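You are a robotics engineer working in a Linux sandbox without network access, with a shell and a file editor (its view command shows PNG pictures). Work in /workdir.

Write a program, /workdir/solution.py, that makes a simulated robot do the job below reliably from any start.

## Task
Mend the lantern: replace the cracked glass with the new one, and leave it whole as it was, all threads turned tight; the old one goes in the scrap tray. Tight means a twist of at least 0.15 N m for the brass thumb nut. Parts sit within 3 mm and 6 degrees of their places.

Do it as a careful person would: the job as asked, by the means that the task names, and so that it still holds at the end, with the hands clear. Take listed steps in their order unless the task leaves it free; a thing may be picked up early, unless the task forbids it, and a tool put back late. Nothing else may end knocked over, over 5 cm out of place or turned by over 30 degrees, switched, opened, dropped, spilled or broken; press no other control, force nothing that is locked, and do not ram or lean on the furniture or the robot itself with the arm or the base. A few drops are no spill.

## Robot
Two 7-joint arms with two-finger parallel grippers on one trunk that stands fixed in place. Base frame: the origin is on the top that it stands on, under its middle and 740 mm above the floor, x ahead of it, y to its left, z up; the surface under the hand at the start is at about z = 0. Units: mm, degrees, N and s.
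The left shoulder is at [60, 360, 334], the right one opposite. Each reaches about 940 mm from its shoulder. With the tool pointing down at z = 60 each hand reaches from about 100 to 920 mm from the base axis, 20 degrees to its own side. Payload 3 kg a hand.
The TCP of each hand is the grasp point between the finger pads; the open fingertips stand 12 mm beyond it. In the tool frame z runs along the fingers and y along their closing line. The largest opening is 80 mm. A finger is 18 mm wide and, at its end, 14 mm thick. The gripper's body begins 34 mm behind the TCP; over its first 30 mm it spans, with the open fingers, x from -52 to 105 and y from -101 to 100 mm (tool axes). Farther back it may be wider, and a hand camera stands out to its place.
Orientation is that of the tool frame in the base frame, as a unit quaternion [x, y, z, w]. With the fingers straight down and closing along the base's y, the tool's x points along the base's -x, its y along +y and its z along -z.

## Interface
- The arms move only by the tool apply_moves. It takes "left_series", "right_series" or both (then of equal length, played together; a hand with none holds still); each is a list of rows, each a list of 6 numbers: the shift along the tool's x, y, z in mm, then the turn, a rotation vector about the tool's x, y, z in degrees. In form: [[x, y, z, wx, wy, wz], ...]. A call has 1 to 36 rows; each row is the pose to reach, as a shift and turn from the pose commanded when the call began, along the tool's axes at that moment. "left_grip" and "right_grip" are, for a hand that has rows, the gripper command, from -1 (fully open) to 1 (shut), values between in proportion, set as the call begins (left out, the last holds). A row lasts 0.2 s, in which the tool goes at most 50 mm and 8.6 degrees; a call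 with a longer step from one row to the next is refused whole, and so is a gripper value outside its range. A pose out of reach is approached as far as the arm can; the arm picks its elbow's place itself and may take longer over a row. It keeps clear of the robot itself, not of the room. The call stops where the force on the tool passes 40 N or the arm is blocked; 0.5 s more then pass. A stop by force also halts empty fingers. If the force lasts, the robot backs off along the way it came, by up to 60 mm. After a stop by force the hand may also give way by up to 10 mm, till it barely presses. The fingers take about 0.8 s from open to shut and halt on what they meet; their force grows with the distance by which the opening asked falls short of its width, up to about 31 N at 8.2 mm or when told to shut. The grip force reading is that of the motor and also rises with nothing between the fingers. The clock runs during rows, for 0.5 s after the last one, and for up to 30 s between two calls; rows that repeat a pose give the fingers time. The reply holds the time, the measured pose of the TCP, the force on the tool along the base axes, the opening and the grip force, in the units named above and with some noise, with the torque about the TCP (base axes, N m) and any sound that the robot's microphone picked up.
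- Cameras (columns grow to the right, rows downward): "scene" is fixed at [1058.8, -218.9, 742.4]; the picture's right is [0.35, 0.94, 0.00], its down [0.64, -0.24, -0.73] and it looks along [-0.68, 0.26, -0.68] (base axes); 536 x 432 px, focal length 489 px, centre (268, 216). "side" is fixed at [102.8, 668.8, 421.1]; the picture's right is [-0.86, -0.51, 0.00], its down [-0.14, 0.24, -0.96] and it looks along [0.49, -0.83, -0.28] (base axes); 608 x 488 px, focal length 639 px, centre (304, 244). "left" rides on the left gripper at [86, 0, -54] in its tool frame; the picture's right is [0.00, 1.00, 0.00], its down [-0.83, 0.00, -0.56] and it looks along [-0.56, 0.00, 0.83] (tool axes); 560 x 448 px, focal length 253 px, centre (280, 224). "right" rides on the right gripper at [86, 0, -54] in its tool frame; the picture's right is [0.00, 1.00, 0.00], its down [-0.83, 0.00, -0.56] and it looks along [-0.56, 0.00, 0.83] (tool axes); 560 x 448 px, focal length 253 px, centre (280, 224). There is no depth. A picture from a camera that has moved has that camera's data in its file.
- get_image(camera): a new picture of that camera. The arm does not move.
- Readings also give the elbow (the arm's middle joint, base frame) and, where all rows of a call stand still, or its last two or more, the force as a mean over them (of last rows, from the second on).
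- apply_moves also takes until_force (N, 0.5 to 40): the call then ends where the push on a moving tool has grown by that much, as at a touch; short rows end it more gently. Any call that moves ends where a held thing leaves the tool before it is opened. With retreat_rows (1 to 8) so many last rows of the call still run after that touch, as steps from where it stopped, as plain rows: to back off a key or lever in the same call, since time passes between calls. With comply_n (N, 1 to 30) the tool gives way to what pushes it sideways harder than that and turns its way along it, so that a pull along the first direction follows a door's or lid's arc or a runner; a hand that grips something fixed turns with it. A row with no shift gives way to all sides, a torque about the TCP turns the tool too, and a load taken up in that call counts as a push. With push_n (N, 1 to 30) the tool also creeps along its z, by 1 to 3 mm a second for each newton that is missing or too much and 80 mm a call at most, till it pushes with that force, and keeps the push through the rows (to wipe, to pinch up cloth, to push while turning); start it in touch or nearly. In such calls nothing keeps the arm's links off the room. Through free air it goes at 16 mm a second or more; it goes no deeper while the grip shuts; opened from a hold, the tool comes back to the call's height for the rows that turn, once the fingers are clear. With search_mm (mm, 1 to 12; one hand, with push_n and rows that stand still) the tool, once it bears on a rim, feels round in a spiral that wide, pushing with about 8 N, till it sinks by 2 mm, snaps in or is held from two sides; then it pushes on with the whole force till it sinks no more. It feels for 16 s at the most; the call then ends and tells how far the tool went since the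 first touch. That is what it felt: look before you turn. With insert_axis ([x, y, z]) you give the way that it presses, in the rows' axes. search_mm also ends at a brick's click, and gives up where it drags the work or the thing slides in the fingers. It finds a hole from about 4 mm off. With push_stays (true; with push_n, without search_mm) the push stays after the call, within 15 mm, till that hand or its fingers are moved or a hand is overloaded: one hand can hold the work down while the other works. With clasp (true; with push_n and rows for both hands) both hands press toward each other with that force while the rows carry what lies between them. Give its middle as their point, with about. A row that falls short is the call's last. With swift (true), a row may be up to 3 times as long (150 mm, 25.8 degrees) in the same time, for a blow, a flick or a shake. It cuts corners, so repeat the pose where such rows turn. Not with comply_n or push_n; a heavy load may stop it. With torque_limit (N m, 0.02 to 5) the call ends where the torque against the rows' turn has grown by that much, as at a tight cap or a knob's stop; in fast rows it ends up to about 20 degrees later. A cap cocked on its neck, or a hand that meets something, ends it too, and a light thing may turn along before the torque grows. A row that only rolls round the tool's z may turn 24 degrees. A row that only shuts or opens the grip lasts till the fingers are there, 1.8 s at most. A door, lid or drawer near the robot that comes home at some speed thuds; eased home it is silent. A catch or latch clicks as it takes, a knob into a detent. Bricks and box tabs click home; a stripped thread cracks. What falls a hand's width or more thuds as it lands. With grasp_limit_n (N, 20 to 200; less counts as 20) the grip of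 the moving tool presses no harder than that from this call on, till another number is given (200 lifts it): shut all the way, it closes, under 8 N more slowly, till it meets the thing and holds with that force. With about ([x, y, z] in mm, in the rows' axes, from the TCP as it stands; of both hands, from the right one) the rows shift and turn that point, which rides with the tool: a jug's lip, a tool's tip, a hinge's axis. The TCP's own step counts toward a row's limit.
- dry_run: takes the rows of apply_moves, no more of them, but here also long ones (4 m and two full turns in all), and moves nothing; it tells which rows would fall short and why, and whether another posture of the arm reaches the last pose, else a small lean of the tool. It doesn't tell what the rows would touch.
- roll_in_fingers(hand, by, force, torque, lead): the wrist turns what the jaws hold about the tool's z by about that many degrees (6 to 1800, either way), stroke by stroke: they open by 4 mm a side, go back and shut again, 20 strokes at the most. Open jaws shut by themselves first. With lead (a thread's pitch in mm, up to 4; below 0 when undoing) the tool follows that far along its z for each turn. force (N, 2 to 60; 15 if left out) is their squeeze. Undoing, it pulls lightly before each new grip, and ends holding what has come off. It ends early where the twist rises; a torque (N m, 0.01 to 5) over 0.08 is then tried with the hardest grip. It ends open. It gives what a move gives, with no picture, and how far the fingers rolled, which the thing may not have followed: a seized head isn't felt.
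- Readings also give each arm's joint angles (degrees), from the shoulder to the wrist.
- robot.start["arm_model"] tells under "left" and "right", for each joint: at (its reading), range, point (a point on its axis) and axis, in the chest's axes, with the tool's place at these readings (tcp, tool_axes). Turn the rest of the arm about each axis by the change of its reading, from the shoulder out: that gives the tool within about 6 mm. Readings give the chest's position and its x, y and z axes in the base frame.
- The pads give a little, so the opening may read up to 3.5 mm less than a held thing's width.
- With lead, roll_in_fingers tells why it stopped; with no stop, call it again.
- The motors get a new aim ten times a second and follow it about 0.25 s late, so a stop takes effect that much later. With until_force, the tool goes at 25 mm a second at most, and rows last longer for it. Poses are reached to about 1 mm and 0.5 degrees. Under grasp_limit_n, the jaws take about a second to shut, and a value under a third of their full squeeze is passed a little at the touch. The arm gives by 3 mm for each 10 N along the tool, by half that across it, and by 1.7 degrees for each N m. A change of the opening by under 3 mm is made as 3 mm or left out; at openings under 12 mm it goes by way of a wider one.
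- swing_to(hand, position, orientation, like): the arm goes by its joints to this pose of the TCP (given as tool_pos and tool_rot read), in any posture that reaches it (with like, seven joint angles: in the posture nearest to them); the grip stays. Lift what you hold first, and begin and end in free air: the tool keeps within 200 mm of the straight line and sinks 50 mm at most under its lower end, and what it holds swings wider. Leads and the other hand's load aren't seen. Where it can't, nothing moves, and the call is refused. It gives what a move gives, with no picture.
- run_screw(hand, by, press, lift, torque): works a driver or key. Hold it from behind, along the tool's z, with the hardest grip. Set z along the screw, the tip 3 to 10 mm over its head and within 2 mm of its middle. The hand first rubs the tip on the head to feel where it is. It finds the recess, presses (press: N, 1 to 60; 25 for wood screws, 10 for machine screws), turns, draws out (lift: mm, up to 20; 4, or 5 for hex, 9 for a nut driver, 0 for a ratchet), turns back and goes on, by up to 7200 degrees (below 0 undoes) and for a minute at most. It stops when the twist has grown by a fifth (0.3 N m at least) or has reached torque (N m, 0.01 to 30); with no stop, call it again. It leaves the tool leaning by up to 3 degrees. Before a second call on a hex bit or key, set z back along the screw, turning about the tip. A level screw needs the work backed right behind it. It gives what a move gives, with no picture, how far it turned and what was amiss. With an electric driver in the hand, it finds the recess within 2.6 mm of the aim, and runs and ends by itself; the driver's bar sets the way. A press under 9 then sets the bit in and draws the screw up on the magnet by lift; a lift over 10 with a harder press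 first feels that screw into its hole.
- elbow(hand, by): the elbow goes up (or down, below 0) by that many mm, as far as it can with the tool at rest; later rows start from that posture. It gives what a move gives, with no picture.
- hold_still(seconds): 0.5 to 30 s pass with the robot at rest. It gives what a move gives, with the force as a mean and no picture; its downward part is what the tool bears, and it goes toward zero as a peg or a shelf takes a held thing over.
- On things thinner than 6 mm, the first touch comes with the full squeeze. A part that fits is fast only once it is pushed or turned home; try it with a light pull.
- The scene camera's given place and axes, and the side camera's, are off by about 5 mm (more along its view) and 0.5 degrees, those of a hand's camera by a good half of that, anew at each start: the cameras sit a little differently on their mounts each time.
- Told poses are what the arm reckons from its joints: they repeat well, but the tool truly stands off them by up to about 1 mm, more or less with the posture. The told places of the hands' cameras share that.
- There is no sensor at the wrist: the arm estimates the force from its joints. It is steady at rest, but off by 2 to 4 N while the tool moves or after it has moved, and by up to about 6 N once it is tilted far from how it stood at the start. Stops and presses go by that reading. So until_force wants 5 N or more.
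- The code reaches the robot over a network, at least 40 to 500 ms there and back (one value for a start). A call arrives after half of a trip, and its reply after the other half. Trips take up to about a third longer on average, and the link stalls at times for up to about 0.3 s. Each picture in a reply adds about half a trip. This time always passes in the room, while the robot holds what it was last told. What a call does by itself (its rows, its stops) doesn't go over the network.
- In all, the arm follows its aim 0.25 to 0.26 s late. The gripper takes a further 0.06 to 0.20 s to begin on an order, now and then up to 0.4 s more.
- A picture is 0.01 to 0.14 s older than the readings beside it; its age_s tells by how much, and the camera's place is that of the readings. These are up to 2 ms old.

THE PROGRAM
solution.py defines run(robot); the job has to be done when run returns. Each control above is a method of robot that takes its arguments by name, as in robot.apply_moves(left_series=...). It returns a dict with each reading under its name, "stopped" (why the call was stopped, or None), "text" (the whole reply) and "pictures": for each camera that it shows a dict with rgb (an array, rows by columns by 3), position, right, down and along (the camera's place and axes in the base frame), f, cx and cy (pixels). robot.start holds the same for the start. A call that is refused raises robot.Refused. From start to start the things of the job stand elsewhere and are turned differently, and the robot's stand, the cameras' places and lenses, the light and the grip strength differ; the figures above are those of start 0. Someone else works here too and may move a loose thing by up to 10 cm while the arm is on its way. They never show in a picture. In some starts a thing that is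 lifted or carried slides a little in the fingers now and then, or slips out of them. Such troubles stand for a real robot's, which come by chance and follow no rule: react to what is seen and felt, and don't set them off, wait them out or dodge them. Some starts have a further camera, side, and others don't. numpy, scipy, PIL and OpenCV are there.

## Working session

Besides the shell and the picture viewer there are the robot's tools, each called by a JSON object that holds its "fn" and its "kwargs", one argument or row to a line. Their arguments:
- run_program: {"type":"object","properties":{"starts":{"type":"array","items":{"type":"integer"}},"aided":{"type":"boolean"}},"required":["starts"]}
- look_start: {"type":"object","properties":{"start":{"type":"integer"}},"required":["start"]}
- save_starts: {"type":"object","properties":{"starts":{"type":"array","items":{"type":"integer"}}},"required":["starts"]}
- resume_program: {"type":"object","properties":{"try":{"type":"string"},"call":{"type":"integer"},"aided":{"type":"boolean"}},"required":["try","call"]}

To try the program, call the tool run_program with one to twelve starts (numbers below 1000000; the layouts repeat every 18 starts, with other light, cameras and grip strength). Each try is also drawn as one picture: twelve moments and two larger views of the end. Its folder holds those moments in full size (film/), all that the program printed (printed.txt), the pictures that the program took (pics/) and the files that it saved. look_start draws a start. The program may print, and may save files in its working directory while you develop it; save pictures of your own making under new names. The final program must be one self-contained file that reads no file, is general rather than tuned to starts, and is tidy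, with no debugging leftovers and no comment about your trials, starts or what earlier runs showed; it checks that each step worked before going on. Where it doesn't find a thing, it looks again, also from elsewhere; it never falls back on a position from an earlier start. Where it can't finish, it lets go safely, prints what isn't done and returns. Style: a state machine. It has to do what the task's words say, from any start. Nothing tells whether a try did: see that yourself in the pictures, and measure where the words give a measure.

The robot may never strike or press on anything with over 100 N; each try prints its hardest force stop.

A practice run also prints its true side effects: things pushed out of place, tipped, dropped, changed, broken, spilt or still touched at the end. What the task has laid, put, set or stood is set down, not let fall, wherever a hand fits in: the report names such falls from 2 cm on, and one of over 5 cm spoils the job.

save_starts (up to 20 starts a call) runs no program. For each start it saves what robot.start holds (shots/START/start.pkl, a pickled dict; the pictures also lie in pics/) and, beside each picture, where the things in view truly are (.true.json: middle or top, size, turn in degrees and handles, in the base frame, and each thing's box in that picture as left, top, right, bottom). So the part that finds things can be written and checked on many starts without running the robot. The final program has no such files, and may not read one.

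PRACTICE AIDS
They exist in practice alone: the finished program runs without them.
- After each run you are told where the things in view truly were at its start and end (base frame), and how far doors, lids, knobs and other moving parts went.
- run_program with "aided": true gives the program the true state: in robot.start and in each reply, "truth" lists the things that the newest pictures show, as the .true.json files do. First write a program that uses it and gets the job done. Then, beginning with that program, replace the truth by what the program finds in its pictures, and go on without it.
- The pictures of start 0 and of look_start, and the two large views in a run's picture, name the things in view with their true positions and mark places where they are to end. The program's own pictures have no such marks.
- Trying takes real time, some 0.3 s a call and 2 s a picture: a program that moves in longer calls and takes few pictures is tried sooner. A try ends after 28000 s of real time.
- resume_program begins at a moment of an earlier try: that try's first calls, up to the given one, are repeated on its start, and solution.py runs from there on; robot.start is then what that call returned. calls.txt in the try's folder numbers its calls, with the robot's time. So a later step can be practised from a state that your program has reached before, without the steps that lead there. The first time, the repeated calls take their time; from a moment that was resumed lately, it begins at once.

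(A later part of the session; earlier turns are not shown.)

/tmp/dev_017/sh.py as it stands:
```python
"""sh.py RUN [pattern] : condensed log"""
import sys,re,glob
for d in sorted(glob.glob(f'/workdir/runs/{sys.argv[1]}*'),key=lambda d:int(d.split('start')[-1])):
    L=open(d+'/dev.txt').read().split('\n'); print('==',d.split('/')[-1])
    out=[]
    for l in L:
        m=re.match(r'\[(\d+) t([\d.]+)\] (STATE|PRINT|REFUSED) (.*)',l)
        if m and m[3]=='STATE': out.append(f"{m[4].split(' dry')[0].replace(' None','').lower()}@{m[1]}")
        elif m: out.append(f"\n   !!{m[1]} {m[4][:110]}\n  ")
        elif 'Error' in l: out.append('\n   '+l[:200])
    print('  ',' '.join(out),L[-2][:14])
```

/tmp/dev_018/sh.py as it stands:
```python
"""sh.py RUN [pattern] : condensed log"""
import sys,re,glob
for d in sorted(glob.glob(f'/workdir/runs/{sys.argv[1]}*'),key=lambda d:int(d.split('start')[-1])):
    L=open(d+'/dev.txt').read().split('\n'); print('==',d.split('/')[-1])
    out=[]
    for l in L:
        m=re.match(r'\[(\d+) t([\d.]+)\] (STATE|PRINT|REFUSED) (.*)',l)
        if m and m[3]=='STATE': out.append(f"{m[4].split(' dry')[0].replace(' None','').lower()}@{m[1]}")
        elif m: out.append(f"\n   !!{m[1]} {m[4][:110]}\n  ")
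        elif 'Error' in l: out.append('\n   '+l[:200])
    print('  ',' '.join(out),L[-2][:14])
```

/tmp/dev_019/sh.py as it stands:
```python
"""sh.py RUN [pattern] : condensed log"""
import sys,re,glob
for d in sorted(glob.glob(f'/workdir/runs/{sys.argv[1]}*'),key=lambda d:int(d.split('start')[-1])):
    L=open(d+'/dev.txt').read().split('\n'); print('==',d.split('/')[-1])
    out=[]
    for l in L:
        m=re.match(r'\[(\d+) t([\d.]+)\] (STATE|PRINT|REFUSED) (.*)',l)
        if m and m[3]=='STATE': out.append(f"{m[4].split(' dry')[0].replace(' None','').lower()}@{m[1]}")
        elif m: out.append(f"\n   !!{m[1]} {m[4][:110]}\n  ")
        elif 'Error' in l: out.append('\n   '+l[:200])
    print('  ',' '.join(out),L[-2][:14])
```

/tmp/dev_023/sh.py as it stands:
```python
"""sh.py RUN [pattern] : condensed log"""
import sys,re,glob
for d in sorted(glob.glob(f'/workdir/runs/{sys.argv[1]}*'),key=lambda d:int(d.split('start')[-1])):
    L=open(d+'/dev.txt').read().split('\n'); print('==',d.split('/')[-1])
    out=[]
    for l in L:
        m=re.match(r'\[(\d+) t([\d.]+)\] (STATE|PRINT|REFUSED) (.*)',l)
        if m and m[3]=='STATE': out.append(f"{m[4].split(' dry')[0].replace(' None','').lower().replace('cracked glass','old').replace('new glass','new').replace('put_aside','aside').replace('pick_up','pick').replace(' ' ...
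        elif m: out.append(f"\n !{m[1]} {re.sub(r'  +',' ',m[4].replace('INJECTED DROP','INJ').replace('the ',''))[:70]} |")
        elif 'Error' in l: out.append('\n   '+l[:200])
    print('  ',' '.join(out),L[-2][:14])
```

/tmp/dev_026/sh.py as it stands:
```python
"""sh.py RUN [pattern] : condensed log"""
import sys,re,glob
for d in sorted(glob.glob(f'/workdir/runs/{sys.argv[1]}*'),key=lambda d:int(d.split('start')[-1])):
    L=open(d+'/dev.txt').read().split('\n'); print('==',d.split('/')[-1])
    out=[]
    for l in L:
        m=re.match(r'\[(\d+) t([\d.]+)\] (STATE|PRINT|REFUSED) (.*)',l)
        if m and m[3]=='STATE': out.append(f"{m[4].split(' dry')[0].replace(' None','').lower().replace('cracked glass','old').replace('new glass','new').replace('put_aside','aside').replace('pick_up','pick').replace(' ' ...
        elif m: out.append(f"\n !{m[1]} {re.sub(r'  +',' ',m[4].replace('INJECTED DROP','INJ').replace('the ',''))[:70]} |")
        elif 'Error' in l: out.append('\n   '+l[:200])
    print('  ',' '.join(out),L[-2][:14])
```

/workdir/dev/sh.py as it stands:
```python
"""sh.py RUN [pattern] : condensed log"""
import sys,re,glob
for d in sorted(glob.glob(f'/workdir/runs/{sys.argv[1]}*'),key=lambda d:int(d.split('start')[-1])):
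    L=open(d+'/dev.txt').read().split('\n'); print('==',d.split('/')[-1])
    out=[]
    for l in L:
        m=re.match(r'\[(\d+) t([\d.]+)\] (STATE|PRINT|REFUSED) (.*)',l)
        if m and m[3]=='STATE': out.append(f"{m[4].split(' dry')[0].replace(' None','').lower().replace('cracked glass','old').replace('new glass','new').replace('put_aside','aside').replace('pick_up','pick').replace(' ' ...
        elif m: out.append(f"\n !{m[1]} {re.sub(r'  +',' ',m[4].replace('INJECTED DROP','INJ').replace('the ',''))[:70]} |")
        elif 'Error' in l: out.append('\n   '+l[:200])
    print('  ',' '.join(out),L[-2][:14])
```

```bash
cd /workdir; cat dev/p2_find.py; cat dev/p9_dev.py; cat dev/f.sh
```

```text
# ---------------------------------------------------------------------------------- finding things

WORK_CENTRE, WORK_REACH = np.array([350.0, 0.0, 0.0]), 700.0


def best_place(score, centre, reach, step, yaws=(0.0,), allowed=None):
    """The allowed upright pose with the highest score(places, yaw): on a grid, then on a finer one."""
    best = (0.0, at_height(centre, 0), 0.0)
    places, yaw_step = grid(centre, reach, step), (yaws[1] - yaws[0] if len(yaws) > 1 else 0.0)
    for _ in range(2):
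        places = places[allowed(places)] if allowed else places
        for yaw in yaws if len(places) else ():
            values = score(places, yaw)
            if values.max() > best[0]:
                best = (float(values.max()), places[values.argmax()], float(yaw))
        places = grid(best[1], step, step / 4)
        yaws = np.unique(best[2] + yaw_step * np.linspace(-1, 1, 9))
    return Pose.upright(best[1], best[2]), best[0]


def toward_eye(view, places, radius, z, angles):
    """Points round each place, at the given angles from the side that faces the camera."""
    return places[:, None] + radius * heading(bearing(view.eye().place - places)[:, None] + angles) + z * UP


def find_lantern(views, centre=WORK_CENTRE, reach=WORK_REACH):
    """The closed lantern: a copper disc of the roof's size with the dark foot showing beneath it."""
    def score(places, _):
        total = 0.0
        for view in views:
            inside = share([view], "is copper", places[:, None] + ring(58, NUT_SEAT, 20))[0]
            outside = share([view], "is copper", places[:, None] + ring(90, NUT_SEAT, 20))[0]
            foot = share([view], "is dark", toward_eye(view, places, 62, 12, np.linspace(-40, 40, 6)))[0]
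            total = total + (inside - outside).clip(0) * (0.25 + 0.75 * foot)
        return total
    return best_place(score, centre, reach, 10.0)


def find_foot(views, centre, reach):
    """The lantern in any state, by its dark foot with the table round it."""
    def score(places, _):
        total = 0.0
        for view in views:
            side = np.linspace(-70, 70, 12)
            inside = share([view], "is dark", toward_eye(view, places, 64, 12, side))[0]
            outside = share([view], "is dark", toward_eye(view, places, 82, 0, side))[0]
            total = total + (inside - outside).clip(0)
        return total / len(views)
    return best_place(score, centre, reach, 6.0)


def find_rod_line(views, place):
    """The yaw (of two opposite ones) at which both nuts show on the closed lantern."""
    yaws = np.arange(0.0, 180.0, 1.0)
    patch = np.concatenate([ring(radius, NUT_SEAT + NUT_H, 6) for radius in (3.5, 7.0)])
    values = sum(share(views, "is brass", at_height(place, 0) + side * ROD_OFFSET * heading(yaws)[:, None] + patch)[0]
                 for side in (-1, 1))
    return float(yaws[ndimage.gaussian_filter1d(values, 2.0, mode="wrap").argmax()])


def rectangle(half_x, half_y, z, count):
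    """Points along the sides of a rectangle, short of its corners."""
    t, one = np.linspace(-0.8, 0.8, count), np.ones(count)
    sides = np.concatenate([np.c_[t, one], np.c_[t, -one], np.c_[one, t], np.c_[-one, t]])
    return np.c_[sides * [half_x, half_y], np.full(len(sides), z)]


def find_tray(views, centre, reach, allowed):
    """A grey rectangle of the tray's size with the table round it."""
    x, y = TRAY_SIZE[0] / 2, TRAY_SIZE[1] / 2
    inside = np.r_[rectangle(x - 9, y - 9, TRAY_H, 4), rectangle(x / 2, y / 2, 20, 2)]
    outside = np.r_[rectangle(x + 12, y + 12, TRAY_H, 4), rectangle(x + 12, y + 12, 0, 4)]

    def score(places, yaw):
        spin = Pose.upright(np.zeros(3), yaw)
        grey, seen = share(views, "is grey", places[:, None] + spin(inside))
        return grey * share(views, "is wood", places[:, None] + spin(outside))[0] * seen
    return best_place(score, centre, reach, 14.0, np.arange(0.0, 180.0, 20.0), allowed)


def find_leaflet(views, lantern, table):
    """The leaning sheet, by its white border and the table before it but not under it.  It faces along its own -y."""
    width, depth, height = LEAFLET_SIZE

    def face(across, up):
        across, up = np.broadcast_arrays(across, up)
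        return np.stack([across * width / 2, (up - 0.5) * depth, up * height], -1)

    along, rising = np.linspace(-0.9, 0.9, 8), np.linspace(0.1, 0.9, 5)
    inside = np.r_[face(along, 0.05), face(-0.93, rising), face(0.93, rising), face(along[::2], 0.5)]
    before = face(along, 0.0) - [0, 14, 0]
    beside = np.r_[face(-1.08, rising), face(1.08, rising)]
    under = rectangle(width / 2 - 12, depth / 2 - 12, 0, 8)

    def score(places, yaw):
        spin = Pose.upright(np.zeros(3), yaw)
        fronts = [view for view in views if (view.eye().place - lantern.place) @ spin([0, -height, depth]) > 0]
        faces_lantern = (lantern.place - places) @ spin.axes[:, 1] < -depth / 2 - FOOT_R
        values = np.zeros(len(places))
        if fronts and faces_lantern.any():
            chosen = places[faces_lantern, None]
            white, seen = share(fronts, "is paper", chosen + spin(inside))
            values[faces_lantern] = ((white - 0.6 * share(fronts, "is paper", chosen + spin(beside))[0]).clip(0)
                                     * share(fronts, "is wood", chosen + spin(before))[0] * seen
                                     * (1 - table.bare(chosen + spin(under)).mean(-1)) ** 2)
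        return values
    return best_place(score, lantern.place, 420.0, 12.0, np.arange(0.0, 360.0, 5.0))


# A loose part is found by a cylinder, its body.  score(view, middles, axes) tells how well guesses at the
# body's middle and axis fit a view, and how much of each is in sight.  tilts are those to try, 0 first.
Body = namedtuple("Body", "radius height score tilts step")


def silhouette(view, middles, axes, radius, height):
    """Points inside the outlines of cylinders, and points close round them."""
    angles, gap = np.radians(np.arange(15.0, 360.0, 30.0))[:, None], 3.0 + radius / 8
    rays = unit(middles - view.eye().place)
    across = unit(np.cross(rays, axes))
    outward = across * np.cos(angles) + np.cross(rays, across) * np.sin(angles)
    along = dot(outward, axes)
    rim = height / 2 * (3 * along).clip(-1, 1) * axes + radius * unit(outward - along * axes)
    return (middles + np.concatenate([0.45 * rim, 0.85 * rim], 1),
            middles + np.concatenate([rim + gap / 2 * outward, rim + 2 * gap * outward], 1))


def metal_body(name, radius, height, tilts, step):
    """A body of one metal.  Paper round it speaks for a mere picture of it on the leaflet."""
    def score(view, middles, axes):
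        inside, outside = silhouette(view, middles, axes, radius, height)
        value, seen = share([view], name, inside)
        return value - share([view], name, outside)[0] - 0.6 * share([view], "is paper", outside)[0], seen
    return Body(radius, height, score, tilts, step)


def pale_rings(view, middles, axes, rings):
    """A score for a glass by thin pale rings: each by its distance from the middle toward the eye, and its arc."""
    rays = unit(middles - view.eye().place)
    axes = -axes * np.sign(dot(rays, axes))
    near = -unit(rays - dot(rays, axes) * axes)
    on, beside = [], []
    for offset, radius, arc in rings:
        angles = np.radians(np.linspace(-arc, arc, 10))[:, None]
        radial = near * np.cos(angles) + np.cross(axes, near) * np.sin(angles)
        on.append(middles + offset * axes + radius * radial)
        beside.append(middles + (offset - 9) * axes + (radius + 8) * radial)
    streak, seen = share([view], "streak", np.concatenate(on, 1))
    return streak - share([view], "streak", np.concatenate(beside, 1))[0], seen


def clear_glass(view, middles, axes):
    band = np.mean(GLASS_BANDS[1]) - GLASS_H / 2
    value, seen = pale_rings(view, middles, axes, ((-band, GLASS_R, 80), (band, GLASS_R, 80), (GLASS_H / 2, GLASS_R - 2, 160)))
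    paper = share([view], "is paper", silhouette(view, middles, axes, GLASS_R, GLASS_H)[1][:, 12:])[0]
    return 1.8 * value * (1 - 0.8 * paper), seen


def smoky_glass(view, middles, axes):
    inside, outside = silhouette(view, middles, axes, GLASS_R, GLASS_H)
    value, seen = share([view], "is smoky", inside)
    lip = pale_rings(view, middles, axes, ((GLASS_H / 2, GLASS_R - 2, 160),))[0]
    return 0.8 * (value - share([view], "is smoky", outside)[0]) + 0.6 * lip, seen


NUT_BODY = metal_body("is brass", NUT_R, NUT_H, (0, 90), 6.0)
ROOF_BODY = metal_body("is copper", ROOF_R, ROOF_T, (0, 15, 42, 42, 42, 70), 12.0)
NEW_BODY = Body(GLASS_R, GLASS_H, clear_glass, (0, 30, 65, 90, 90, 90, 90), 5.0)
OLD_BODY = Body(GLASS_R, GLASS_H, smoky_glass, (0, 30, 65, 90, 90, 90, 90), 9.0)


def find_body(views, body, places, supports, allowed, standing):
    """Likely poses of a body with their scores, the best first: guessed at the places, then improved step by step.

    supports are the heights of what it may lie on at each place; standing keeps it upright on the table.
    """
    def resting(axes):
        return body.radius * length(axes[..., :2]) + body.height / 2 * abs(axes[..., 2])

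    def rate(middles, axes):
        sights = np.array([body.score(view, middles[:, None], axes[:, None]) for view in views])
        return (sights[:, 0] * sights[:, 1]).sum(0) / np.maximum(sights[:, 1].sum(0), 0.6 * len(views)) * allowed(middles)

    chance, guesses = np.random.default_rng(0), []
    for tilt in np.radians(body.tilts[:1] if standing else body.tilts):
        axes = np.sin(tilt) * heading(chance.uniform(0, 360, len(places))) + np.cos(tilt) * UP
        heights = resting(axes) + (not standing) * supports * chance.uniform(-1, 2, len(places)).clip(0, 1)
        middles = places + heights[:, None] * UP
        values = rate(middles, axes)
        guesses += [(middles[i], axes[i]) for i in np.argsort(-values)[:40 if standing else 14]]
    middles, axes = np.swapaxes(guesses, 0, 1)
    for spread in (1.0, 0.7, 0.5, 0.35, 0.25, 0.15, 0.1):
        steps = chance.normal(0, spread, (2, len(middles), 24, 3)) * (np.arange(24) > 0)[:, None]
        axes = unit(axes[:, None] + (not standing) * 0.2 * steps[0])
        middles = middles[:, None] + body.step * steps[1] * (1, 1, not standing)
        middles[..., 2] = np.maximum(middles[..., 2], resting(axes))
        values = rate(middles.reshape(-1, 3), axes.reshape(-1, 3)).reshape(-1, 24)
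        best = np.arange(len(values)), values.argmax(-1)
        middles, axes, values = middles[best], axes[best], values[best]
    found = []
    for i in np.argsort(-values):
        if all(length(middles[i] - pose(body.height / 2 * UP)) > body.radius for pose, _ in found):
            found.append((Pose.tipped(middles[i], axes[i] * np.sign(axes[i, 2])).backed(body.height / 2), float(values[i])))
    return found


class TableMap:
    """Where two views or more show bare table, and how far places are from its edge.  The robot's feet stand on it too."""
    REACH, STEP = 650.0, 5.0

    def __init__(self, views, centre, feet):
        self.centre, self.corner, self.feet, self.votes = centre, centre[:2] - self.REACH, feet, 0
        self.wood = self.to_edge = None
        self.add(views)

    def add(self, views):
        places = grid(self.centre, self.REACH, self.STEP)
        side = int(round(np.sqrt(len(places))))
        for view in views:
            self.votes += ndimage.uniform_filter(share([view], "is wood", places[:, None])[0].reshape(side, side), 5) > 0.55
        self.wood = ndimage.binary_opening(self.votes >= 2, iterations=3)
        labels, count = ndimage.label(self.wood)
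        if count:
            self.wood = labels == np.bincount(labels[self.wood]).argmax()
        hull, cells = np.zeros((side, side), np.uint8), np.r_[np.argwhere(self.wood), self.cells(self.feet)]
        cv2.fillConvexPoly(hull, cv2.convexHull(cells[:, ::-1].astype(np.int32)), 1)
        self.to_edge = ndimage.distance_transform_edt(np.pad(hull, 1))[1:-1, 1:-1] * self.STEP

    def cells(self, places):
        return np.round((np.asarray(places)[..., :2] - self.corner) / self.STEP).astype(int)

    def lookup(self, table, places):
        cells = self.cells(places).clip(0, len(table) - 1)
        return table[cells[..., 0], cells[..., 1]]

    def edge_distance(self, places):
        return self.lookup(self.to_edge, places)

    def bare(self, places):
        return self.lookup(self.wood, places)



# ===== development wrapper (never part of the final program)
import pickle, time as _time, traceback
np.set_printoptions(precision=1, suppress=True, linewidth=250)
_LOG = open('dev.txt', 'w'); _J = [None]; _N = [0]; _VIEWS = []
def log(*a):
    j = _J[0]; print(f"[{_N[0]} t{j.readings['time_s'] if j else 0}]", *a, file=_LOG, flush=True)
def truth(*names):
    t = _J[0].readings.get('truth') or []
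    return ' | '.join(f"{x['name'][-9:]} {x.get('centre')} y{x.get('yaw')} t{x.get('tilt')}" for x in t if any(n in x['name'] for n in names))
class _R:
    def __init__(s, r): s.r = r; s.start = r.start; s.Refused = r.Refused; s.dry = s.drops = 0; s.rng = np.random.default_rng(int(r.start['pictures']['scene']['rgb'].sum()) if 'scene' in r.start.get('pictures', {}) else 1)
    def dropping(s, k):
        j = _J[0]; h = 'left' if 'left_series' in k else 'right'; arm = [a for a in j.arms if a.side == h][0]; rows = k[h+'_series']
        if not arm.load or len(k) > 1 or len(rows) < 5 or s.drops >= MAXDROPS or not re.search(DROPWHAT, arm.load.name): return None
        if s.rng.random() > (DROP / 3 if arm.load.name == 'nut' else DROP) or j.lantern.place[1] > 200: return None
        n = int(s.rng.integers(1, len(rows))); s.drops += 1
        s.r.apply_moves(**{h+'_series': rows[:n]}); s.r.apply_moves(**{h+'_series': [[0.0]*6]*3, h+'_grip': 1 - (arm.load.span + 9) / 40})
        s.r.apply_moves(**{h+'_series': [[0.0]*6]*3 + [[0, 0, -25.0, 0, 0, 0]]})
        r = s.r.apply_moves(**{h+'_series': [[0.0]*6], h+'_grip': 1.0}); _N[0] += 3
        log('PRINT INJECTED DROP', arm.load.name, r[h+'_tool_pos']); r['stopped'] = 'the held thing left the tool'; return r
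    def __getattr__(s, name):
        def f(**k):
            if name == 'dry_run': s.dry += 1
            try: r = s.dropping(k) if name == 'apply_moves' and DROP else None; r = r or getattr(s.r, name)(**k)
            except s.r.Refused as e:
                _N[0] += 1; log('REFUSED', name, e); raise
            _N[0] += 1
            if name == 'dry_run': s.text = r['text']
            if name == 'get_image' and 'truth' in r: _J[0].readings['truth'] = r['truth']
            if name in ('apply_moves', 'swing_to'):
                h = k.get('hand') or ('left' if 'left_series' in k else 'right')
                P = Pose(r[h+'_tool_pos'], Rotation.from_quat(r[h+'_tool_rot']).as_matrix())
                o = {a: b for a, b in k.items() if 'series' not in a and name != 'swing_to'}
                log('   ', h[0], len(k.get(h+'_series', [])), o or '', P.place, f"y{P.yaw:.1f} tilt{180-P.tilt:.1f} F{r[h+'_contact_force']} Tz{r[h+'_wrist_torque'][2]} w{r[h+'_grip_width']} g{r[h+'_grasp_force']}", r['stopped'] or '', [l for l in r['text'].split('\n') if 'sound' in l.lower() or 'heard' in l.lower() or 'out of reach' in l] or '')
            return r
        return f
_fit = fit
def best_fit(views, shape, poses, freedom, reach=8.0):
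    R = [_fit(views, shape, p, freedom, reach) for p in poses]; k = max(range(len(R)), key=lambda i: (R[i].good, R[i].support))
    log('  best_fit', k, 'of', len(R)); return fit(views, shape, poses[k], freedom, reach)
def fit(views, shape, pose, freedom, reach=8.0, camera=None):
    r = _fit(views, shape, pose, freedom, reach, camera)
    name = [k for k, v in globals().items() if v is shape and k.isupper()] or ['LANTERN']
    log('  fit', name[0], [getattr(v, 'n', -1) for v in views], r.pose.place, f"y{r.pose.yaw:.1f} t{r.pose.tilt:.1f} d{r.pose.place-pose.place} s{r.support:.2f}", 'ok' if r.good else 'BAD', camera.mount if camera else '',
        truth({'NUT': 'nut', 'ROOF': 'roof', 'ROOF_RIM': 'roof', 'GLASS': 'glass', 'LANTERN': 'foot', 'ROD_TIP': 'foot'}.get(name[0], '?')))
    return r
_reaches = Arm.reaches
def reaches(self, poses):
    n = _reaches(self, poses)
    if n < len(poses):
        m = re.search(r'\(row \d+: (.*?);', self.robot.text); p = poses[n]
        log('   dry', self.side[0], f"{n}/{len(poses)} at {p.place.round()} y{wrap(p.yaw):.0f} roll{self.roll(p):.0f} to {poses[-1].place.round()} y{wrap(poses[-1].yaw):.0f}", m and m[1].replace('the arm would meet', ''))
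    return n
Arm.reaches = reaches
_guesses = Workplace.guesses
def guesses(self, part, views, *a, **k):
    r = _guesses(self, part, views, *a, **k)
    log('  guesses', part.name, [v.n for v in views], [f"{part.middle(p)} t{p.tilt:.0f} s{v:.2f}" for p, v in r], truth(part.name.split()[-1])); return r
Workplace.guesses = guesses
_note = Workplace.note
def note(self, part, pose):
    _note(self, part, pose); log('PRINT noted', part.name, part.where.name, part.middle(part.pose), f'tilt {part.pose.tilt:.0f} axis {bearing(part.pose.axes[:, 2]):.0f}', truth(part.name.split()[-1]))
Workplace.note = note
_view = Workplace.view
def view(self, name):
    v = _view(self, name); v.n = len(_VIEWS)
    _VIEWS.append(dict(n=v.n, call=_N[0], cam=name, jpg=cv2.imencode('.png', v.rgb.astype('u1'))[1], told=(v.told.place, v.told.axes), f=v.focal, c=v.centre, mount=v.camera.mount.copy(), wood=v.camera.wood, limbs=v.limbs,
                       tool=v.tool and (v.tool.place, v.tool.axes), opening=v.opening, load=v.load, truth=self.readings.get('truth'), state=getattr(self, 'now', None)))
    return v
Workplace.view = view
_next = Job.next_state
def next_state(self):
    s, p = _next(self); self.now = (s.name, p and p.name)
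    log('STATE', s.name, p and p.name, 'dry', self.robot.dry, f'real {_time.time()-self.t0:.0f} cpu {_time.process_time():.0f}')
    snap = {k: v for k, v in self.__dict__.items() if k not in ('robot', 'readings')}
    try:
        for a in self.arms: a.robot = a.readings = None
        _SNAPS[_N[0]] = _dump(snap)
    finally:
        for a in self.arms: a.robot, a.readings = self.robot, self.readings
    if STOP_AT and s.name == STOP_AT: return State.DONE, None
    return s, p
Job.next_state = next_state
_SNAPS = {}
_screw = Job.screw_in
def screw_in(self, *a):
    t = _screw(self, *a)
    if t is not None: log('TWIST', round(float(t), 2))
    return t
Job.screw_in = screw_in
def _dump(o):
    import io
    class P(pickle.Pickler):
        def persistent_id(s, x):
            for k, v in globals().items():
                if v is x and (isinstance(x, (type, Shape, Body)) or callable(x)) and getattr(x, '__module__', __name__) == __name__ and not k.startswith('_'): return k
    b = io.BytesIO(); P(b).dump(o); return b.getvalue()
def _load(b):
    import io
    class U(pickle.Unpickler):
        def persistent_load(s, k): return globals()[k]
    return U(io.BytesIO(b)).load()
_print = print
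def print(*a, **k):
    if 'file' not in k: log('PRINT', *a)
    _print(*a, **k)
def run(robot):
    r = _R(robot)
    if RESUME:
        _N[0] = RESUME[0]; j = Job.__new__(Job); j.__dict__.update(_load(RESUME[1]))
        j.robot, j.readings = r, dict(robot.start)
        for a in j.arms: a.robot, a.readings = r, j.readings
    else: j = Job(r)
    j.t0 = _time.time(); _J[0] = j
    try:
        if 'experiment' in globals(): experiment(j)
        else: j.run()
    except Exception:
        log(traceback.format_exc()); _print(traceback.format_exc()[-600:])
    finally:
        pickle.dump(_VIEWS, open('views.pkl', 'wb')); pickle.dump(_SNAPS, open('snaps.pkl', 'wb'))
f () { python3 /workdir/dev/lg.py $1 $2 $3 "${4:-.}" | sed -E 's/stopped in row ([0-9]+).*changed.*/STOP\1/; s/ (thumb nut|tern foot|tern roof|ked glass)//g' | cut -c1-${W:-150}; }
```

```bash
cd /workdir; cat dev/p1_view.py; cat dev/vw.py dev/sn.py
```

```text
# ---------------------------------------------------------------------------------- pictures

# Mixes of red, green and blue that are high on a material and low on what lies round it.
CHANNELS = {"brass": (0, 1, -1), "copper": (1, -1, 0), "not copper": (-1, 1, 0), "iron": (-1, 0, 0.5),
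            "dark": (-0.5, -0.5, 0), "frost": (-0.5, 0, 1)}


def log_colour(rgb):
    """Redness, yellowness and brightness, as logarithms."""
    logs = np.log(cv2.GaussianBlur(rgb, (0, 0), 0.7) + 8.0)
    return np.dstack([logs[..., 0] - logs[..., 1], logs[..., 1] - logs[..., 2], logs.mean(-1)])


def wood_colour(colours):
    """The commonest yellowish one of some colours: the table's, under a camera's cast."""
    counts, reds, yellows = np.histogram2d(colours[:, 0], colours[:, 1], (40, 30), ((-0.1, 0.3), (0.2, 0.5)))
    i, j = np.unravel_index(ndimage.gaussian_filter(counts, 1.5).argmax(), counts.shape)
    near = length(colours[:, :2] - [reds[i], yellows[j]]) < 0.04
    return np.median(colours[near], axis=0) if near.any() else np.array([0.13, 0.3, 5.0])


class Camera:
    """What is learnt about a camera: the error of its told mount, and the table's colour in it."""

    def __init__(self):
        self.mount = np.zeros(6)
        self.wood = None
        self.calibrated = False


class View:
    """A picture, with what hides things in it: the robot's limbs (two ends and a radius each), the hand
    that carries the camera, and that hand's load (clouds of points)."""

    def __init__(self, picture, camera, limbs=(), tool=None, opening=0.0, load=()):
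        self.rgb = picture["rgb"].astype(np.float32)
        axes = np.array([picture["right"], picture["down"], picture["along"]]).T
        self.told = Pose(picture["position"], Rotation.from_matrix(axes).as_matrix())
        self.focal = picture["f"]
        self.centre = np.array([picture["cx"], picture["cy"]]) - 0.5
        self.camera, self.limbs, self.tool, self.opening, self.load = camera, limbs, tool, opening, load
        self.maps = {}

    def showing_load(self):
        view = copy.copy(self)
        view.load, view.maps = (), {name: values for name, values in self.maps.items() if name != "open"}
        return view

    def eye(self, mount=None):
        mount = self.camera.mount if mount is None else mount
        return self.told * Pose(mount[:3], turn(mount[3:]))

    def project(self, points, mount=None):
        seen = self.eye(mount).inverse()(points)
        return seen[..., :2] / np.maximum(seen[..., 2:], 1e-3) * self.focal + self.centre

    def map(self, name):
        if name not in self.maps:
            self.maps[name] = np.ascontiguousarray(self.make_map(name), np.float32)
        return self.maps[name]

    def make_map(self, name):
        if name in CHANNELS:
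            return cv2.GaussianBlur(self.rgb @ np.float32(CHANNELS[name]), (0, 0), 0.6)
        if name == "colour":
            colours = log_colour(self.rgb)
            return colours - (wood_colour(colours.reshape(-1, 3)) if self.camera.wood is None else self.camera.wood)
        if name == "open":
            return self.open_area()
        red, yellow, bright = np.moveaxis(self.map("colour"), -1, 0)
        if name == "is wood":
            return (abs(red - 0.01) < 0.08) & (abs(yellow - 0.03) < 0.1) & (bright > -0.9)
        if name == "is copper":
            return (red > 0.11) & (yellow < red + 0.15) & (yellow > -0.15)
        if name == "is smoky":
            return (bright < -0.5) & (red < 0.03)
        if name == "is brass":
            return (yellow > 0.3) & (yellow > red + 0.2)
        if name == "is dark":
            return (bright < -0.45) & (red < 0.0) & (yellow < -0.1)
        if name == "is grey":
            return (yellow < -0.19) & (red < 0.02)
        if name == "is paper":
            return (yellow < -0.17) & (red < 0.02) & (bright > -0.3)
        if name == "streak":
            blue = np.log(self.map("frost").clip(-20) + 80.0)
            hat = cv2.morphologyEx(blue, cv2.MORPH_TOPHAT, cv2.getStructuringElement(cv2.MORPH_ELLIPSE, (9, 9)))
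            return cv2.GaussianBlur(np.clip(hat / 0.25, 0.0, 1.0), (0, 0), 1.2)
        raise KeyError(name)

    def open_area(self):
        """One where the picture is not hidden by the robot."""
        ball = np.r_[ring(1.0, 0.0, 8), ring(0.7, 0.7, 6), ring(0.7, -0.7, 6)]
        bodies = [(np.linspace(start, end, 4)[:, None] + radius * ball).reshape(-1, 3) for start, end, radius in self.limbs]
        if self.tool is not None:
            gap, slack = self.opening / 2, 0.5 if self.camera.calibrated else 6.0
            boxes = [((-9, 9), (side * gap, side * (gap + 14)), (-10, 12)) for side in (-1, 1)]
            boxes += [((-11, 11), (side * (gap + 4), side * (gap + 30)), (-45, -10)) for side in (-1, 1)]
            boxes += [((-30, 22), (-100, 100), (-50, -36))]
            for box in boxes:
                spans = [(min(span) - slack, max(span) + slack) for span in box]
                bodies.append(self.tool(np.stack(np.meshgrid(*spans), -1).reshape(-1, 3)))
        area = np.zeros(self.rgb.shape[:2], np.uint8)
        area[2:-2, 2:-2] = 1
        for points in bodies + list(self.load):
            points = points[self.eye().inverse()(points)[:, 2] > 10.0]
            if len(points):
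                cv2.fillConvexPoly(area, cv2.convexHull(self.project(points).astype(np.int32)), 0)
        return area

    def read(self, name, pixels, method=cv2.INTER_LINEAR):
        """A map's values at pixels (an array of any shape by 2); zero outside the picture."""
        count = int(np.prod(pixels.shape[:-1]))
        flat = np.zeros((-(-count // 1024) * 1024, 2), np.float32)
        flat[:count] = pixels.reshape(-1, 2).clip(-99, 9999)
        values = cv2.remap(self.map(name), flat.reshape(-1, 1024, 2), None, method)
        return values.ravel()[:count].reshape(pixels.shape[:-1])


def learn_wood(views, place):
    """Takes the table's colour from round a place on it, in views of one camera.  Farther off, the floor may pass for it."""
    colours = []
    for view in views:
        pixels = view.project(grid(place, 160.0, 5.0))
        columns, rows = pixels[view.read("open", pixels) > 0.99].astype(int).T
        colours.append(log_colour(view.rgb)[rows, columns])
        view.maps = {}
    if sum(map(len, colours)) > 500:
        views[0].camera.wood = wood_colour(np.concatenate(colours))


def share(views, name, points):
    """For each row of points: the mean of a map over those in sight, and what part of them is in sight."""
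    total = sightings = 0.0
    for view in views:
        pixels = view.project(points)
        in_sight = view.read("open", pixels)
        total = total + view.read(name, pixels) * in_sight
        sightings = sightings + in_sight
    seen = np.minimum(sightings, 1.0).mean(-1)
    return (total / np.maximum(sightings, 1.0)).mean(-1) / np.maximum(seen, 0.4), seen


# ---------------------------------------------------------------------------------- fitting outlines

# An edge belongs to an upright cylinder: its outline round both ends ("rim") or its two sides
# ("wall"), with the channel higher inside; or a stripe of any colour round its wall ("band") or on
# its top ("lip").  A solid hides what lies behind it.  A shape is taken as seen when, in each
# channel, the share of the edges in sight that match is enough; its last edge must be in sight.
Edge = namedtuple("Edge", "kind channel x radius bottom top count")
Solid = namedtuple("Solid", "x radius bottom top")
Shape = namedtuple("Shape", "edges solids enough")
Matches = namedtuple("Matches", "points pixels normals found slack channels")
Fit = namedtuple("Fit", "pose support good")

NUT = Shape([Edge("rim", "change", 0, NUT_R, 0, NUT_H, 32), Edge("rim", "change", 0, NUT_R, NUT_H, NUT_H, 48),
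             Edge("rim", "dark", 0, NUT_HOLE_R, NUT_H, NUT_H, 16)], [], 0.68)
ROD_TIP = Shape([Edge("wall", "brass", 0, ROD_R, NUT_SEAT + 2, ROD_TOP - 3, 24)], [], 0.6)
ROOF = Shape([Edge("rim", "copper", 0, ROOF_R, 0, ROOF_T, 90)]
             + [Edge("rim", "not copper", x, ROOF_HOLE_R, ROOF_T, ROOF_T, 20) for x in (-ROD_OFFSET, ROD_OFFSET)],
             [Solid(0, CHIMNEY_R + 1, 10, CHIMNEY_TOP), Solid(0, 9, CHIMNEY_TOP, ROOF_H), Solid(0, 24, 5, 10)], 0.4)
ROOF_RIM = Shape(ROOF.edges[:1], [], 0.5)
GLASS = Shape([Edge("band", "any", 0, GLASS_R, low, high, 48) for low, high in GLASS_BANDS]
              + [Edge("lip", "any", 0, GLASS_R, GLASS_H, GLASS_H, 48)], [], 0.42)


def lantern_shape(roof, nuts, glass):
    """The lantern with or without roof and glass.  nuts gives for each rod the height of its nut, or None."""
    edges, solids = [Edge("rim", "iron", 0, FOOT_R, 0, FOOT_EDGE, 72)], [Solid(0, CANDLE_R + 2, FOOT_H, CANDLE_TOP)]
    if glass:
        solids.append(Solid(0, GLASS_R + 2, FOOT_H, COLLAR_TOP))
    if roof:
        solids += [Solid(s.x, s.radius, s.bottom + COLLAR_TOP, s.top + COLLAR_TOP) for s in ROOF.solids]
        solids.append(Solid(0, ROOF_R + 2, COLLAR_TOP, NUT_SEAT - 1))
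    if nuts == [NUT_SEAT, NUT_SEAT]:
        edges.append(Edge("rim", "copper", 0, ROOF_R, COLLAR_TOP, NUT_SEAT, 60))
    for x, z in zip((ROD_OFFSET, -ROD_OFFSET), nuts):
        if z is not None:
            edges.append(Edge("rim", "brass", x, NUT_R, z + NUT_H, z + NUT_H, 40))
        elif roof:
            edges.append(ROD_TIP.edges[0]._replace(x=x))
        else:
            edges.append(Edge("rim", "brass", x, COLLAR_R, COLLAR_TOP, COLLAR_TOP, 40))
            solids.append(Solid(x, ROD_R + 0.5, COLLAR_TOP + 1, ROD_TOP))
    return Shape(edges, solids, 0.35)


def outline(edge, eye):
    """Points of an edge as seen from an eye, with tangents and the way outward (a stripe's half width)."""
    centre, angles = np.array([edge.x, 0.0, 0.0]), np.arange(edge.count) * 360.0 / edge.count
    if edge.kind == "wall":
        graze = np.degrees(np.arccos(min(edge.radius / length((eye - centre)[:2]), 1.0)))
        radial = heading(bearing(eye - centre) + graze * np.resize([1, -1], edge.count))
        heights = np.linspace(edge.bottom, edge.top, edge.count)[:, None] * UP
        return centre + edge.radius * radial + heights, np.tile(UP, (edge.count, 1)), radial
    radial = heading(angles)
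    base, tangent = centre + edge.radius * radial, np.cross(UP, radial)
    if edge.kind == "rim":
        facing = ((eye - base) * radial).sum(-1) > 0
        return base + np.where(facing, edge.bottom, edge.top)[:, None] * UP, tangent, radial
    half = ((edge.top - edge.bottom) * UP + (edge.kind == "lip") * (GLASS_R - GLASS_BORE_R) * radial) / 2
    return base + edge.top * UP - half, tangent, half


def hidden(points, eye, solids):
    behind = np.zeros(len(points), bool)
    rise = eye[2] - points[:, 2]
    for solid in solids:
        for z in np.linspace(solid.bottom, solid.top, 6):
            part = (z - points[:, 2]) / np.where(abs(rise) < 1e-6, 1e-6, rise)
            crossing = points + part[:, None] * (eye - points)
            behind |= (part > 0) & (part < 1) & (np.hypot(crossing[:, 0] - solid.x, crossing[:, 1]) < solid.radius)
    return behind


def edge_strength(view, edge, places, normals, widths):
    """How much an edge shows at places in a picture (points by steps by 2)."""
    def fall(name, at):
        return (view.read(name, at - 0.8 * normals[:, None], cv2.INTER_CUBIC)
                - view.read(name, at + 0.8 * normals[:, None], cv2.INTER_CUBIC))
    if edge.channel == "change":
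        return length(np.stack([fall(name, places) for name in ("brass", "copper", "dark")], -1))
    if edge.channel != "any":
        return fall(edge.channel, places)
    half = (normals * np.maximum(widths, 1.2)[:, None])[:, None]
    first, second = (np.stack([fall(name, places + side * half) for name in ("dark", "frost")], -1) for side in (-1, 1))
    return (length(first - second) - 0.7 * length(first + second)) / 2


def find_edges(view, shape, pose, mount, reach):
    """Looks across the expected edges for the real ones."""
    eye = pose.inverse()(view.eye(mount).place)
    steps = np.arange(-reach - 0.5, reach + 0.51, 0.5)
    results = []
    for edge in shape.edges:
        points, tangent, outward = outline(edge, eye)
        pixels = view.project(pose(points), mount)
        along = view.project(pose(points + 0.1 * tangent), mount) - pixels
        normals = along[:, ::-1] * [1, -1] / np.maximum(length(along), 1e-9)[:, None]
        out = ((view.project(pose(points + outward), mount) - pixels) * normals).sum(-1)
        normals *= np.sign(out)[:, None]
        keep = (view.read("open", pixels) > 0.99) & ~hidden(points, eye, shape.solids)
        keep &= abs(out) > (0.6 if edge.channel == "any" else 0.1)
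        if not keep.any():
            continue
        points, pixels, normals = points[keep], pixels[keep], normals[keep]
        strength = edge_strength(view, edge, pixels[:, None] + steps[:, None] * normals[:, None], normals, abs(out[keep]))
        peak = (strength[:, 1:-1] * np.exp(-0.5 * (steps[1:-1] / reach) ** 2)).argmax(-1) + 1
        before, top, after = (strength[np.arange(len(peak)), peak + k] for k in (-1, 0, 1))
        offset = steps[peak] + (0.25 * (before - after) / np.minimum(before - 2 * top + after, -1e-6)).clip(-0.5, 0.5)
        found = (top > 5.0) & (top >= 0.93 * np.maximum(before, after))
        slack = np.maximum(0.6 * view.focal / length(points - eye), 1.0)
        results.append((points, pixels + offset[:, None] * normals, normals, found, slack, [edge.channel] * len(found)))
    return Matches(*[np.concatenate(column) for column in zip(*results)]) if results else None


def fit(views, shape, pose, freedom, reach=8.0, camera=None):
    """Moves a pose till the shape's edges lie on those in the views.

    freedom says how far the pose may be off: three shifts and three turns along the part's own axes.
    With a camera, its mount is fitted too.
    """
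    spread = np.r_[freedom, [10.0] * 3 + [1.0] * 3 if camera else [0.0] * 6]
    free = np.flatnonzero(spread)
    values = np.r_[np.zeros(6), camera.mount if camera else np.zeros(6)]

    def unpack(v):
        return pose * Pose(v[:3], turn(v[3:6])), v[6:] if camera else None

    def misses(v, sights):
        moved, mount = unpack(v)
        return np.concatenate([((view.project(moved(m.points), mount) - m.pixels) * m.normals).sum(-1) for view, m in sights])

    for width in (reach, reach, max(reach / 2, 2.5), max(reach / 4, 2.5), 2.5):
        sights = [(view, find_edges(view, shape, *unpack(values), width)) for view in views]
        sights = [sight for sight in sights if sight[1]]
        if not sights:
            return Fit(pose, 0.0, False)
        found = np.concatenate([m.found for _, m in sights])
        for softness in (1.0, 0.6, 0.3, 0.2):
            miss = misses(values, sights)
            slopes = np.stack([(misses(values + 0.01 * np.eye(12)[k], sights) - miss) / 0.01 for k in free], -1)
            weighted = slopes.T * (found / (1.0 + (miss / (softness * width)) ** 2))
            prior = 1.0 / spread[free] ** 2
            values[free] -= np.linalg.solve(weighted @ slopes + np.diag(prior), weighted @ miss + prior * values[free])
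    match = found & (abs(misses(values, sights)) < np.concatenate([m.slack for _, m in sights]))
    channels = np.concatenate([m.channels for _, m in sights])
    support = min([match[channels == name].mean() for name in set(channels) if (channels == name).sum() >= 10], default=0.0)
    good = (support >= shape.enough and len(match) >= 0.2 * sum(edge.count for edge in shape.edges)
            and (channels == shape.edges[-1].channel).sum() >= 10)
    if camera and good:
        camera.mount, camera.calibrated = values[6:], True
    return Fit(unpack(values)[0], float(support), good)


def best_fit(views, shape, poses, freedom, reach=8.0):
    return max((fit(views, shape, pose, freedom, reach) for pose in poses), key=lambda result: (result.good, result.support))


STANDING = (20, 20, 0, 0, 0, 0)
STANDING_TURNED = (20, 20, 0, 0, 0, 20)
UPRIGHT = (10, 10, 10, 0, 0, 0)
ANYHOW = (10, 10, 10, 10, 10, 0)
import sys,pickle,glob; sys.path.insert(0,'/workdir/dev')
from mont import *
exec(''.join(open(f).read() for f in sorted(glob.glob('/workdir/dev/p[0-8]_*.py'))))
np.set_printoptions(precision=1,suppress=True,linewidth=200)
def views(run): return pickle.load(open(f'/workdir/runs/{run}/views.pkl','rb'))
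def mkv(d):
    cam=Camera(); cam.mount=d['mount']; cam.wood=d['wood']; cam.calibrated=bool(np.any(d['mount']))
    a=d['told'][1]; pic=dict(rgb=cv2.imdecode(d['jpg'],1),right=a[:,0],down=a[:,1],along=a[:,2],position=d['told'][0],f=d['f'],cx=d['c'][0]+.5,cy=d['c'][1]+.5)
    v=View(pic,cam,d['limbs'],d['tool'] and Pose(*d['tool']),d['opening'],d.get('load',())); v.d=d; return v
def tr(d,name): return [x for x in d['truth'] or [] if x['name']==name]
def draw(v,shape=None,pose=None,k=2,reach=2.0,box=None):
    im=cv2.resize((v.rgb*(0.6+0.4*v.map('open')[...,None])).astype('u1'),None,fx=k,fy=k,interpolation=cv2.INTER_CUBIC)
    if shape:
        e=find_edges(v,shape,pose,None,reach)
        if e:
            P=v.project(pose(e[0])); ok=e[3]&(abs(((P-e[1])*e[2]).sum(-1))<e[4])
            for p,q,o,f in zip(P,e[1],ok,e[3]):
                cv2.circle(im,tuple(((p+.5)*k).astype(int)),1,(0,255,0) if o else (255,0,0) if f else (0,0,255),-1)
    return im if box is None else im[box[1]*k:box[3]*k,box[0]*k:box[2]*k]
import sys; sys.path.insert(0,"/workdir/dev")
from vw import *
import io
def snap(run,call):
    class U(pickle.Unpickler):
        def persistent_load(s,k): return globals()[k]
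    j=Job.__new__(Job); j.__dict__.update(U(io.BytesIO(pickle.load(open(f'/workdir/runs/{run}/snaps.pkl','rb'))[call])).load()); return j
class Stop(Exception): pass
def offline(j):
    """dry runs always succeed; the first move raises Stop(path)"""
    for a in j.arms:
        a.reaches=lambda poses:len(poses)
        def play(poses,*x,a=a,**k): raise Stop(a.side,poses)
        a.play=play; a.park=lambda p,a=a:setattr(a,'parked',p)
```

```bash
cd /workdir; ls runs/028_start144; python3 dev/sh.py 028 2>/dev/null | grep -A45 "start144" | cut -c1-190 | head -70
```

```text
calls.txt
dev.txt
film
film.png
pics
printed.txt
snaps.pkl
solution.py
views.pkl
== 028_start144
   survey@0 unscrew:nut@24 aside:nut@189 
 !191 PUT_ASIDE: nut left fingers | search:nut@193 
 !211 noted nut ASTRAY [352.9 165.5 12.8] tilt 88 axis -83 thumb nut [427.0, | pick:nut@211 aside:nut@223 
 !232 PUT_ASIDE: nut does not stand where it should | search:nut@234 
 !252 noted nut TABLE [414.2 117.6 6. ] tilt 0 axis 0  | unscrew:nut@252 aside:nut@379 pick:roof@389 aside:roof@401 pick:old@411 scrap:old@424 pick:new@434 seat_glass:new@448 pick:roof@459 s
 !483 INJ roof [406.8, -14.9, 226.4] | 
 !484 SEAT_ROOF: roof left fingers | search:roof@486 
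 !513 noted roof ASTRAY [472.3 90.1 47.8] tilt 138 axis -59 tern roof [483.0 | pick:roof@513 aside:roof@525 pick:roof@535 seat_roof:roof@549 
 !553 INJ roof [388.0, -32.4, 228.7] | 
 !554 SEAT_ROOF: roof left fingers | search:roof@556 
 !565 noted roof LANTERN [390. -33.8 129.4] tilt 0 axis -41 tern roof [390.0 | pick:nut@565 
 !577 PICK_UP: nut does not stand where it should | search:nut@579 
 !598 noted nut ASTRAY [407.8 119.6 8.8] tilt 14 axis -20 thumb nut [353.0,  | pick:nut@598 aside:nut@611 
 !623 PUT_ASIDE: nut does not stand where it should | search:nut@625 
 !643 noted nut ASTRAY [ 471.8 -223. 6.9] tilt 4 axis -7 thumb nut [353.0, 1 | pick:nut@643 
 !653 PICK_UP: fingers missed nut | search:nut@655 
 !673 noted nut ASTRAY [ 484.2 -149.9 7.6] tilt 3 axis -78 thumb nut [353.0, | pick:nut@673 aside:nut@688 pick:nut@698 aside:nut@721 pick:nut@730 aside:nut@751 pick:nut@760 aside:nut@783 
 !785 PUT_ASIDE: nut left fingers | search:nut@787 
 !807 noted nut TABLE [484.5 118.1 6. ] tilt 0 axis 0 thumb nut [353.0, 184. | pick:nut@807 
 !826 PICK_UP: nut does not stand where it should | search:nut@828 
 !848 noted nut ASTRAY [484.3 117.2 8.2] tilt 10 axis 175 thumb nut [353.0,  | pick:nut@848 aside:nut@860 
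 !870 PUT_ASIDE: nut does not stand where it should | search:nut@872 
 !890 noted nut ASTRAY [ 473. -224.4 8.4] tilt 12 axis 11 thumb nut [353.0,  | pick:nut@890 aside:nut@902 pick:nut@912 
 !915 PICK_UP: nut does not stand where it should | search:nut@917 
 !935 noted nut ASTRAY [546.3 28.3 8.5] tilt 12 axis 11 thumb nut [353.0, 18 | pick:nut@935 aside:nut@947 
 !957 PUT_ASIDE: nut does not stand where it should | search:nut@959 
 !977 noted nut TABLE [ 471.8 -225.4 6. ] tilt 0 axis 0 thumb nut [353.0, 18 | pick:nut@977 
 !980 PICK_UP: nut does not stand where it should | search:nut@982 
 !1000 noted nut ASTRAY [ 471.6 -225.3 7.9] tilt 9 axis 153 thumb nut [353.0, | pick:nut@1000 aside:nut@1015 pick:nut@1024 
 !1041 PICK_UP: nut does not stand where it should | search:nut@1043 
 !1063 noted nut TABLE [ 484.9 -201. 6. ] tilt 0 axis 0 thumb nut [353.0, 184 | pick:nut@1063 
 !1066 PICK_UP: nut does not stand where it should | search:nut@1068 
 !1086 noted nut TABLE [ 484.9 -201. 6. ] tilt 0 axis 0 thumb nut [353.0, 184 | pick:nut@1086 
 !1087 Not done: nut is not tight; nut is not tight. | [1087 t1679.2]
== 028_start145
   survey@0 unscrew:nut@24 aside:nut@152 unscrew:nut@162 aside:nut@289 pick:roof@298 aside:roof@312 pick:old@321 scrap:old@335 pick:new@345 seat_glass:new@359 pick:roof@371 seat_roof:roof@38
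 !389 INJ roof [445.2, -28.5, 224.1] | 
 !390 SEAT_ROOF: roof left fingers | search:roof@392 
 !401 noted roof ASTRAY [431.1 -82.1 65.5] tilt 69 axis -132 tern roof [411. | pick:roof@401 aside:roof@412 
 !416 INJ roof [406.5, -96.6, 264.3] | 
 !417 PUT_ASIDE: roof left fingers | search:roof@419 
 !437 noted roof ASTRAY [ 394.2 -116.2 14.9] tilt 11 axis -124 tern roof [39 | pick:roof@437 
 !437 PICK_UP: right arm finds no way | search:roof@438 
 !456 noted roof ASTRAY [ 394.3 -116.4 15.1] tilt 11 axis -124 tern roof [39 | pick:roof@456 
 !456 PICK_UP: right arm finds no way | search:roof@457 
```

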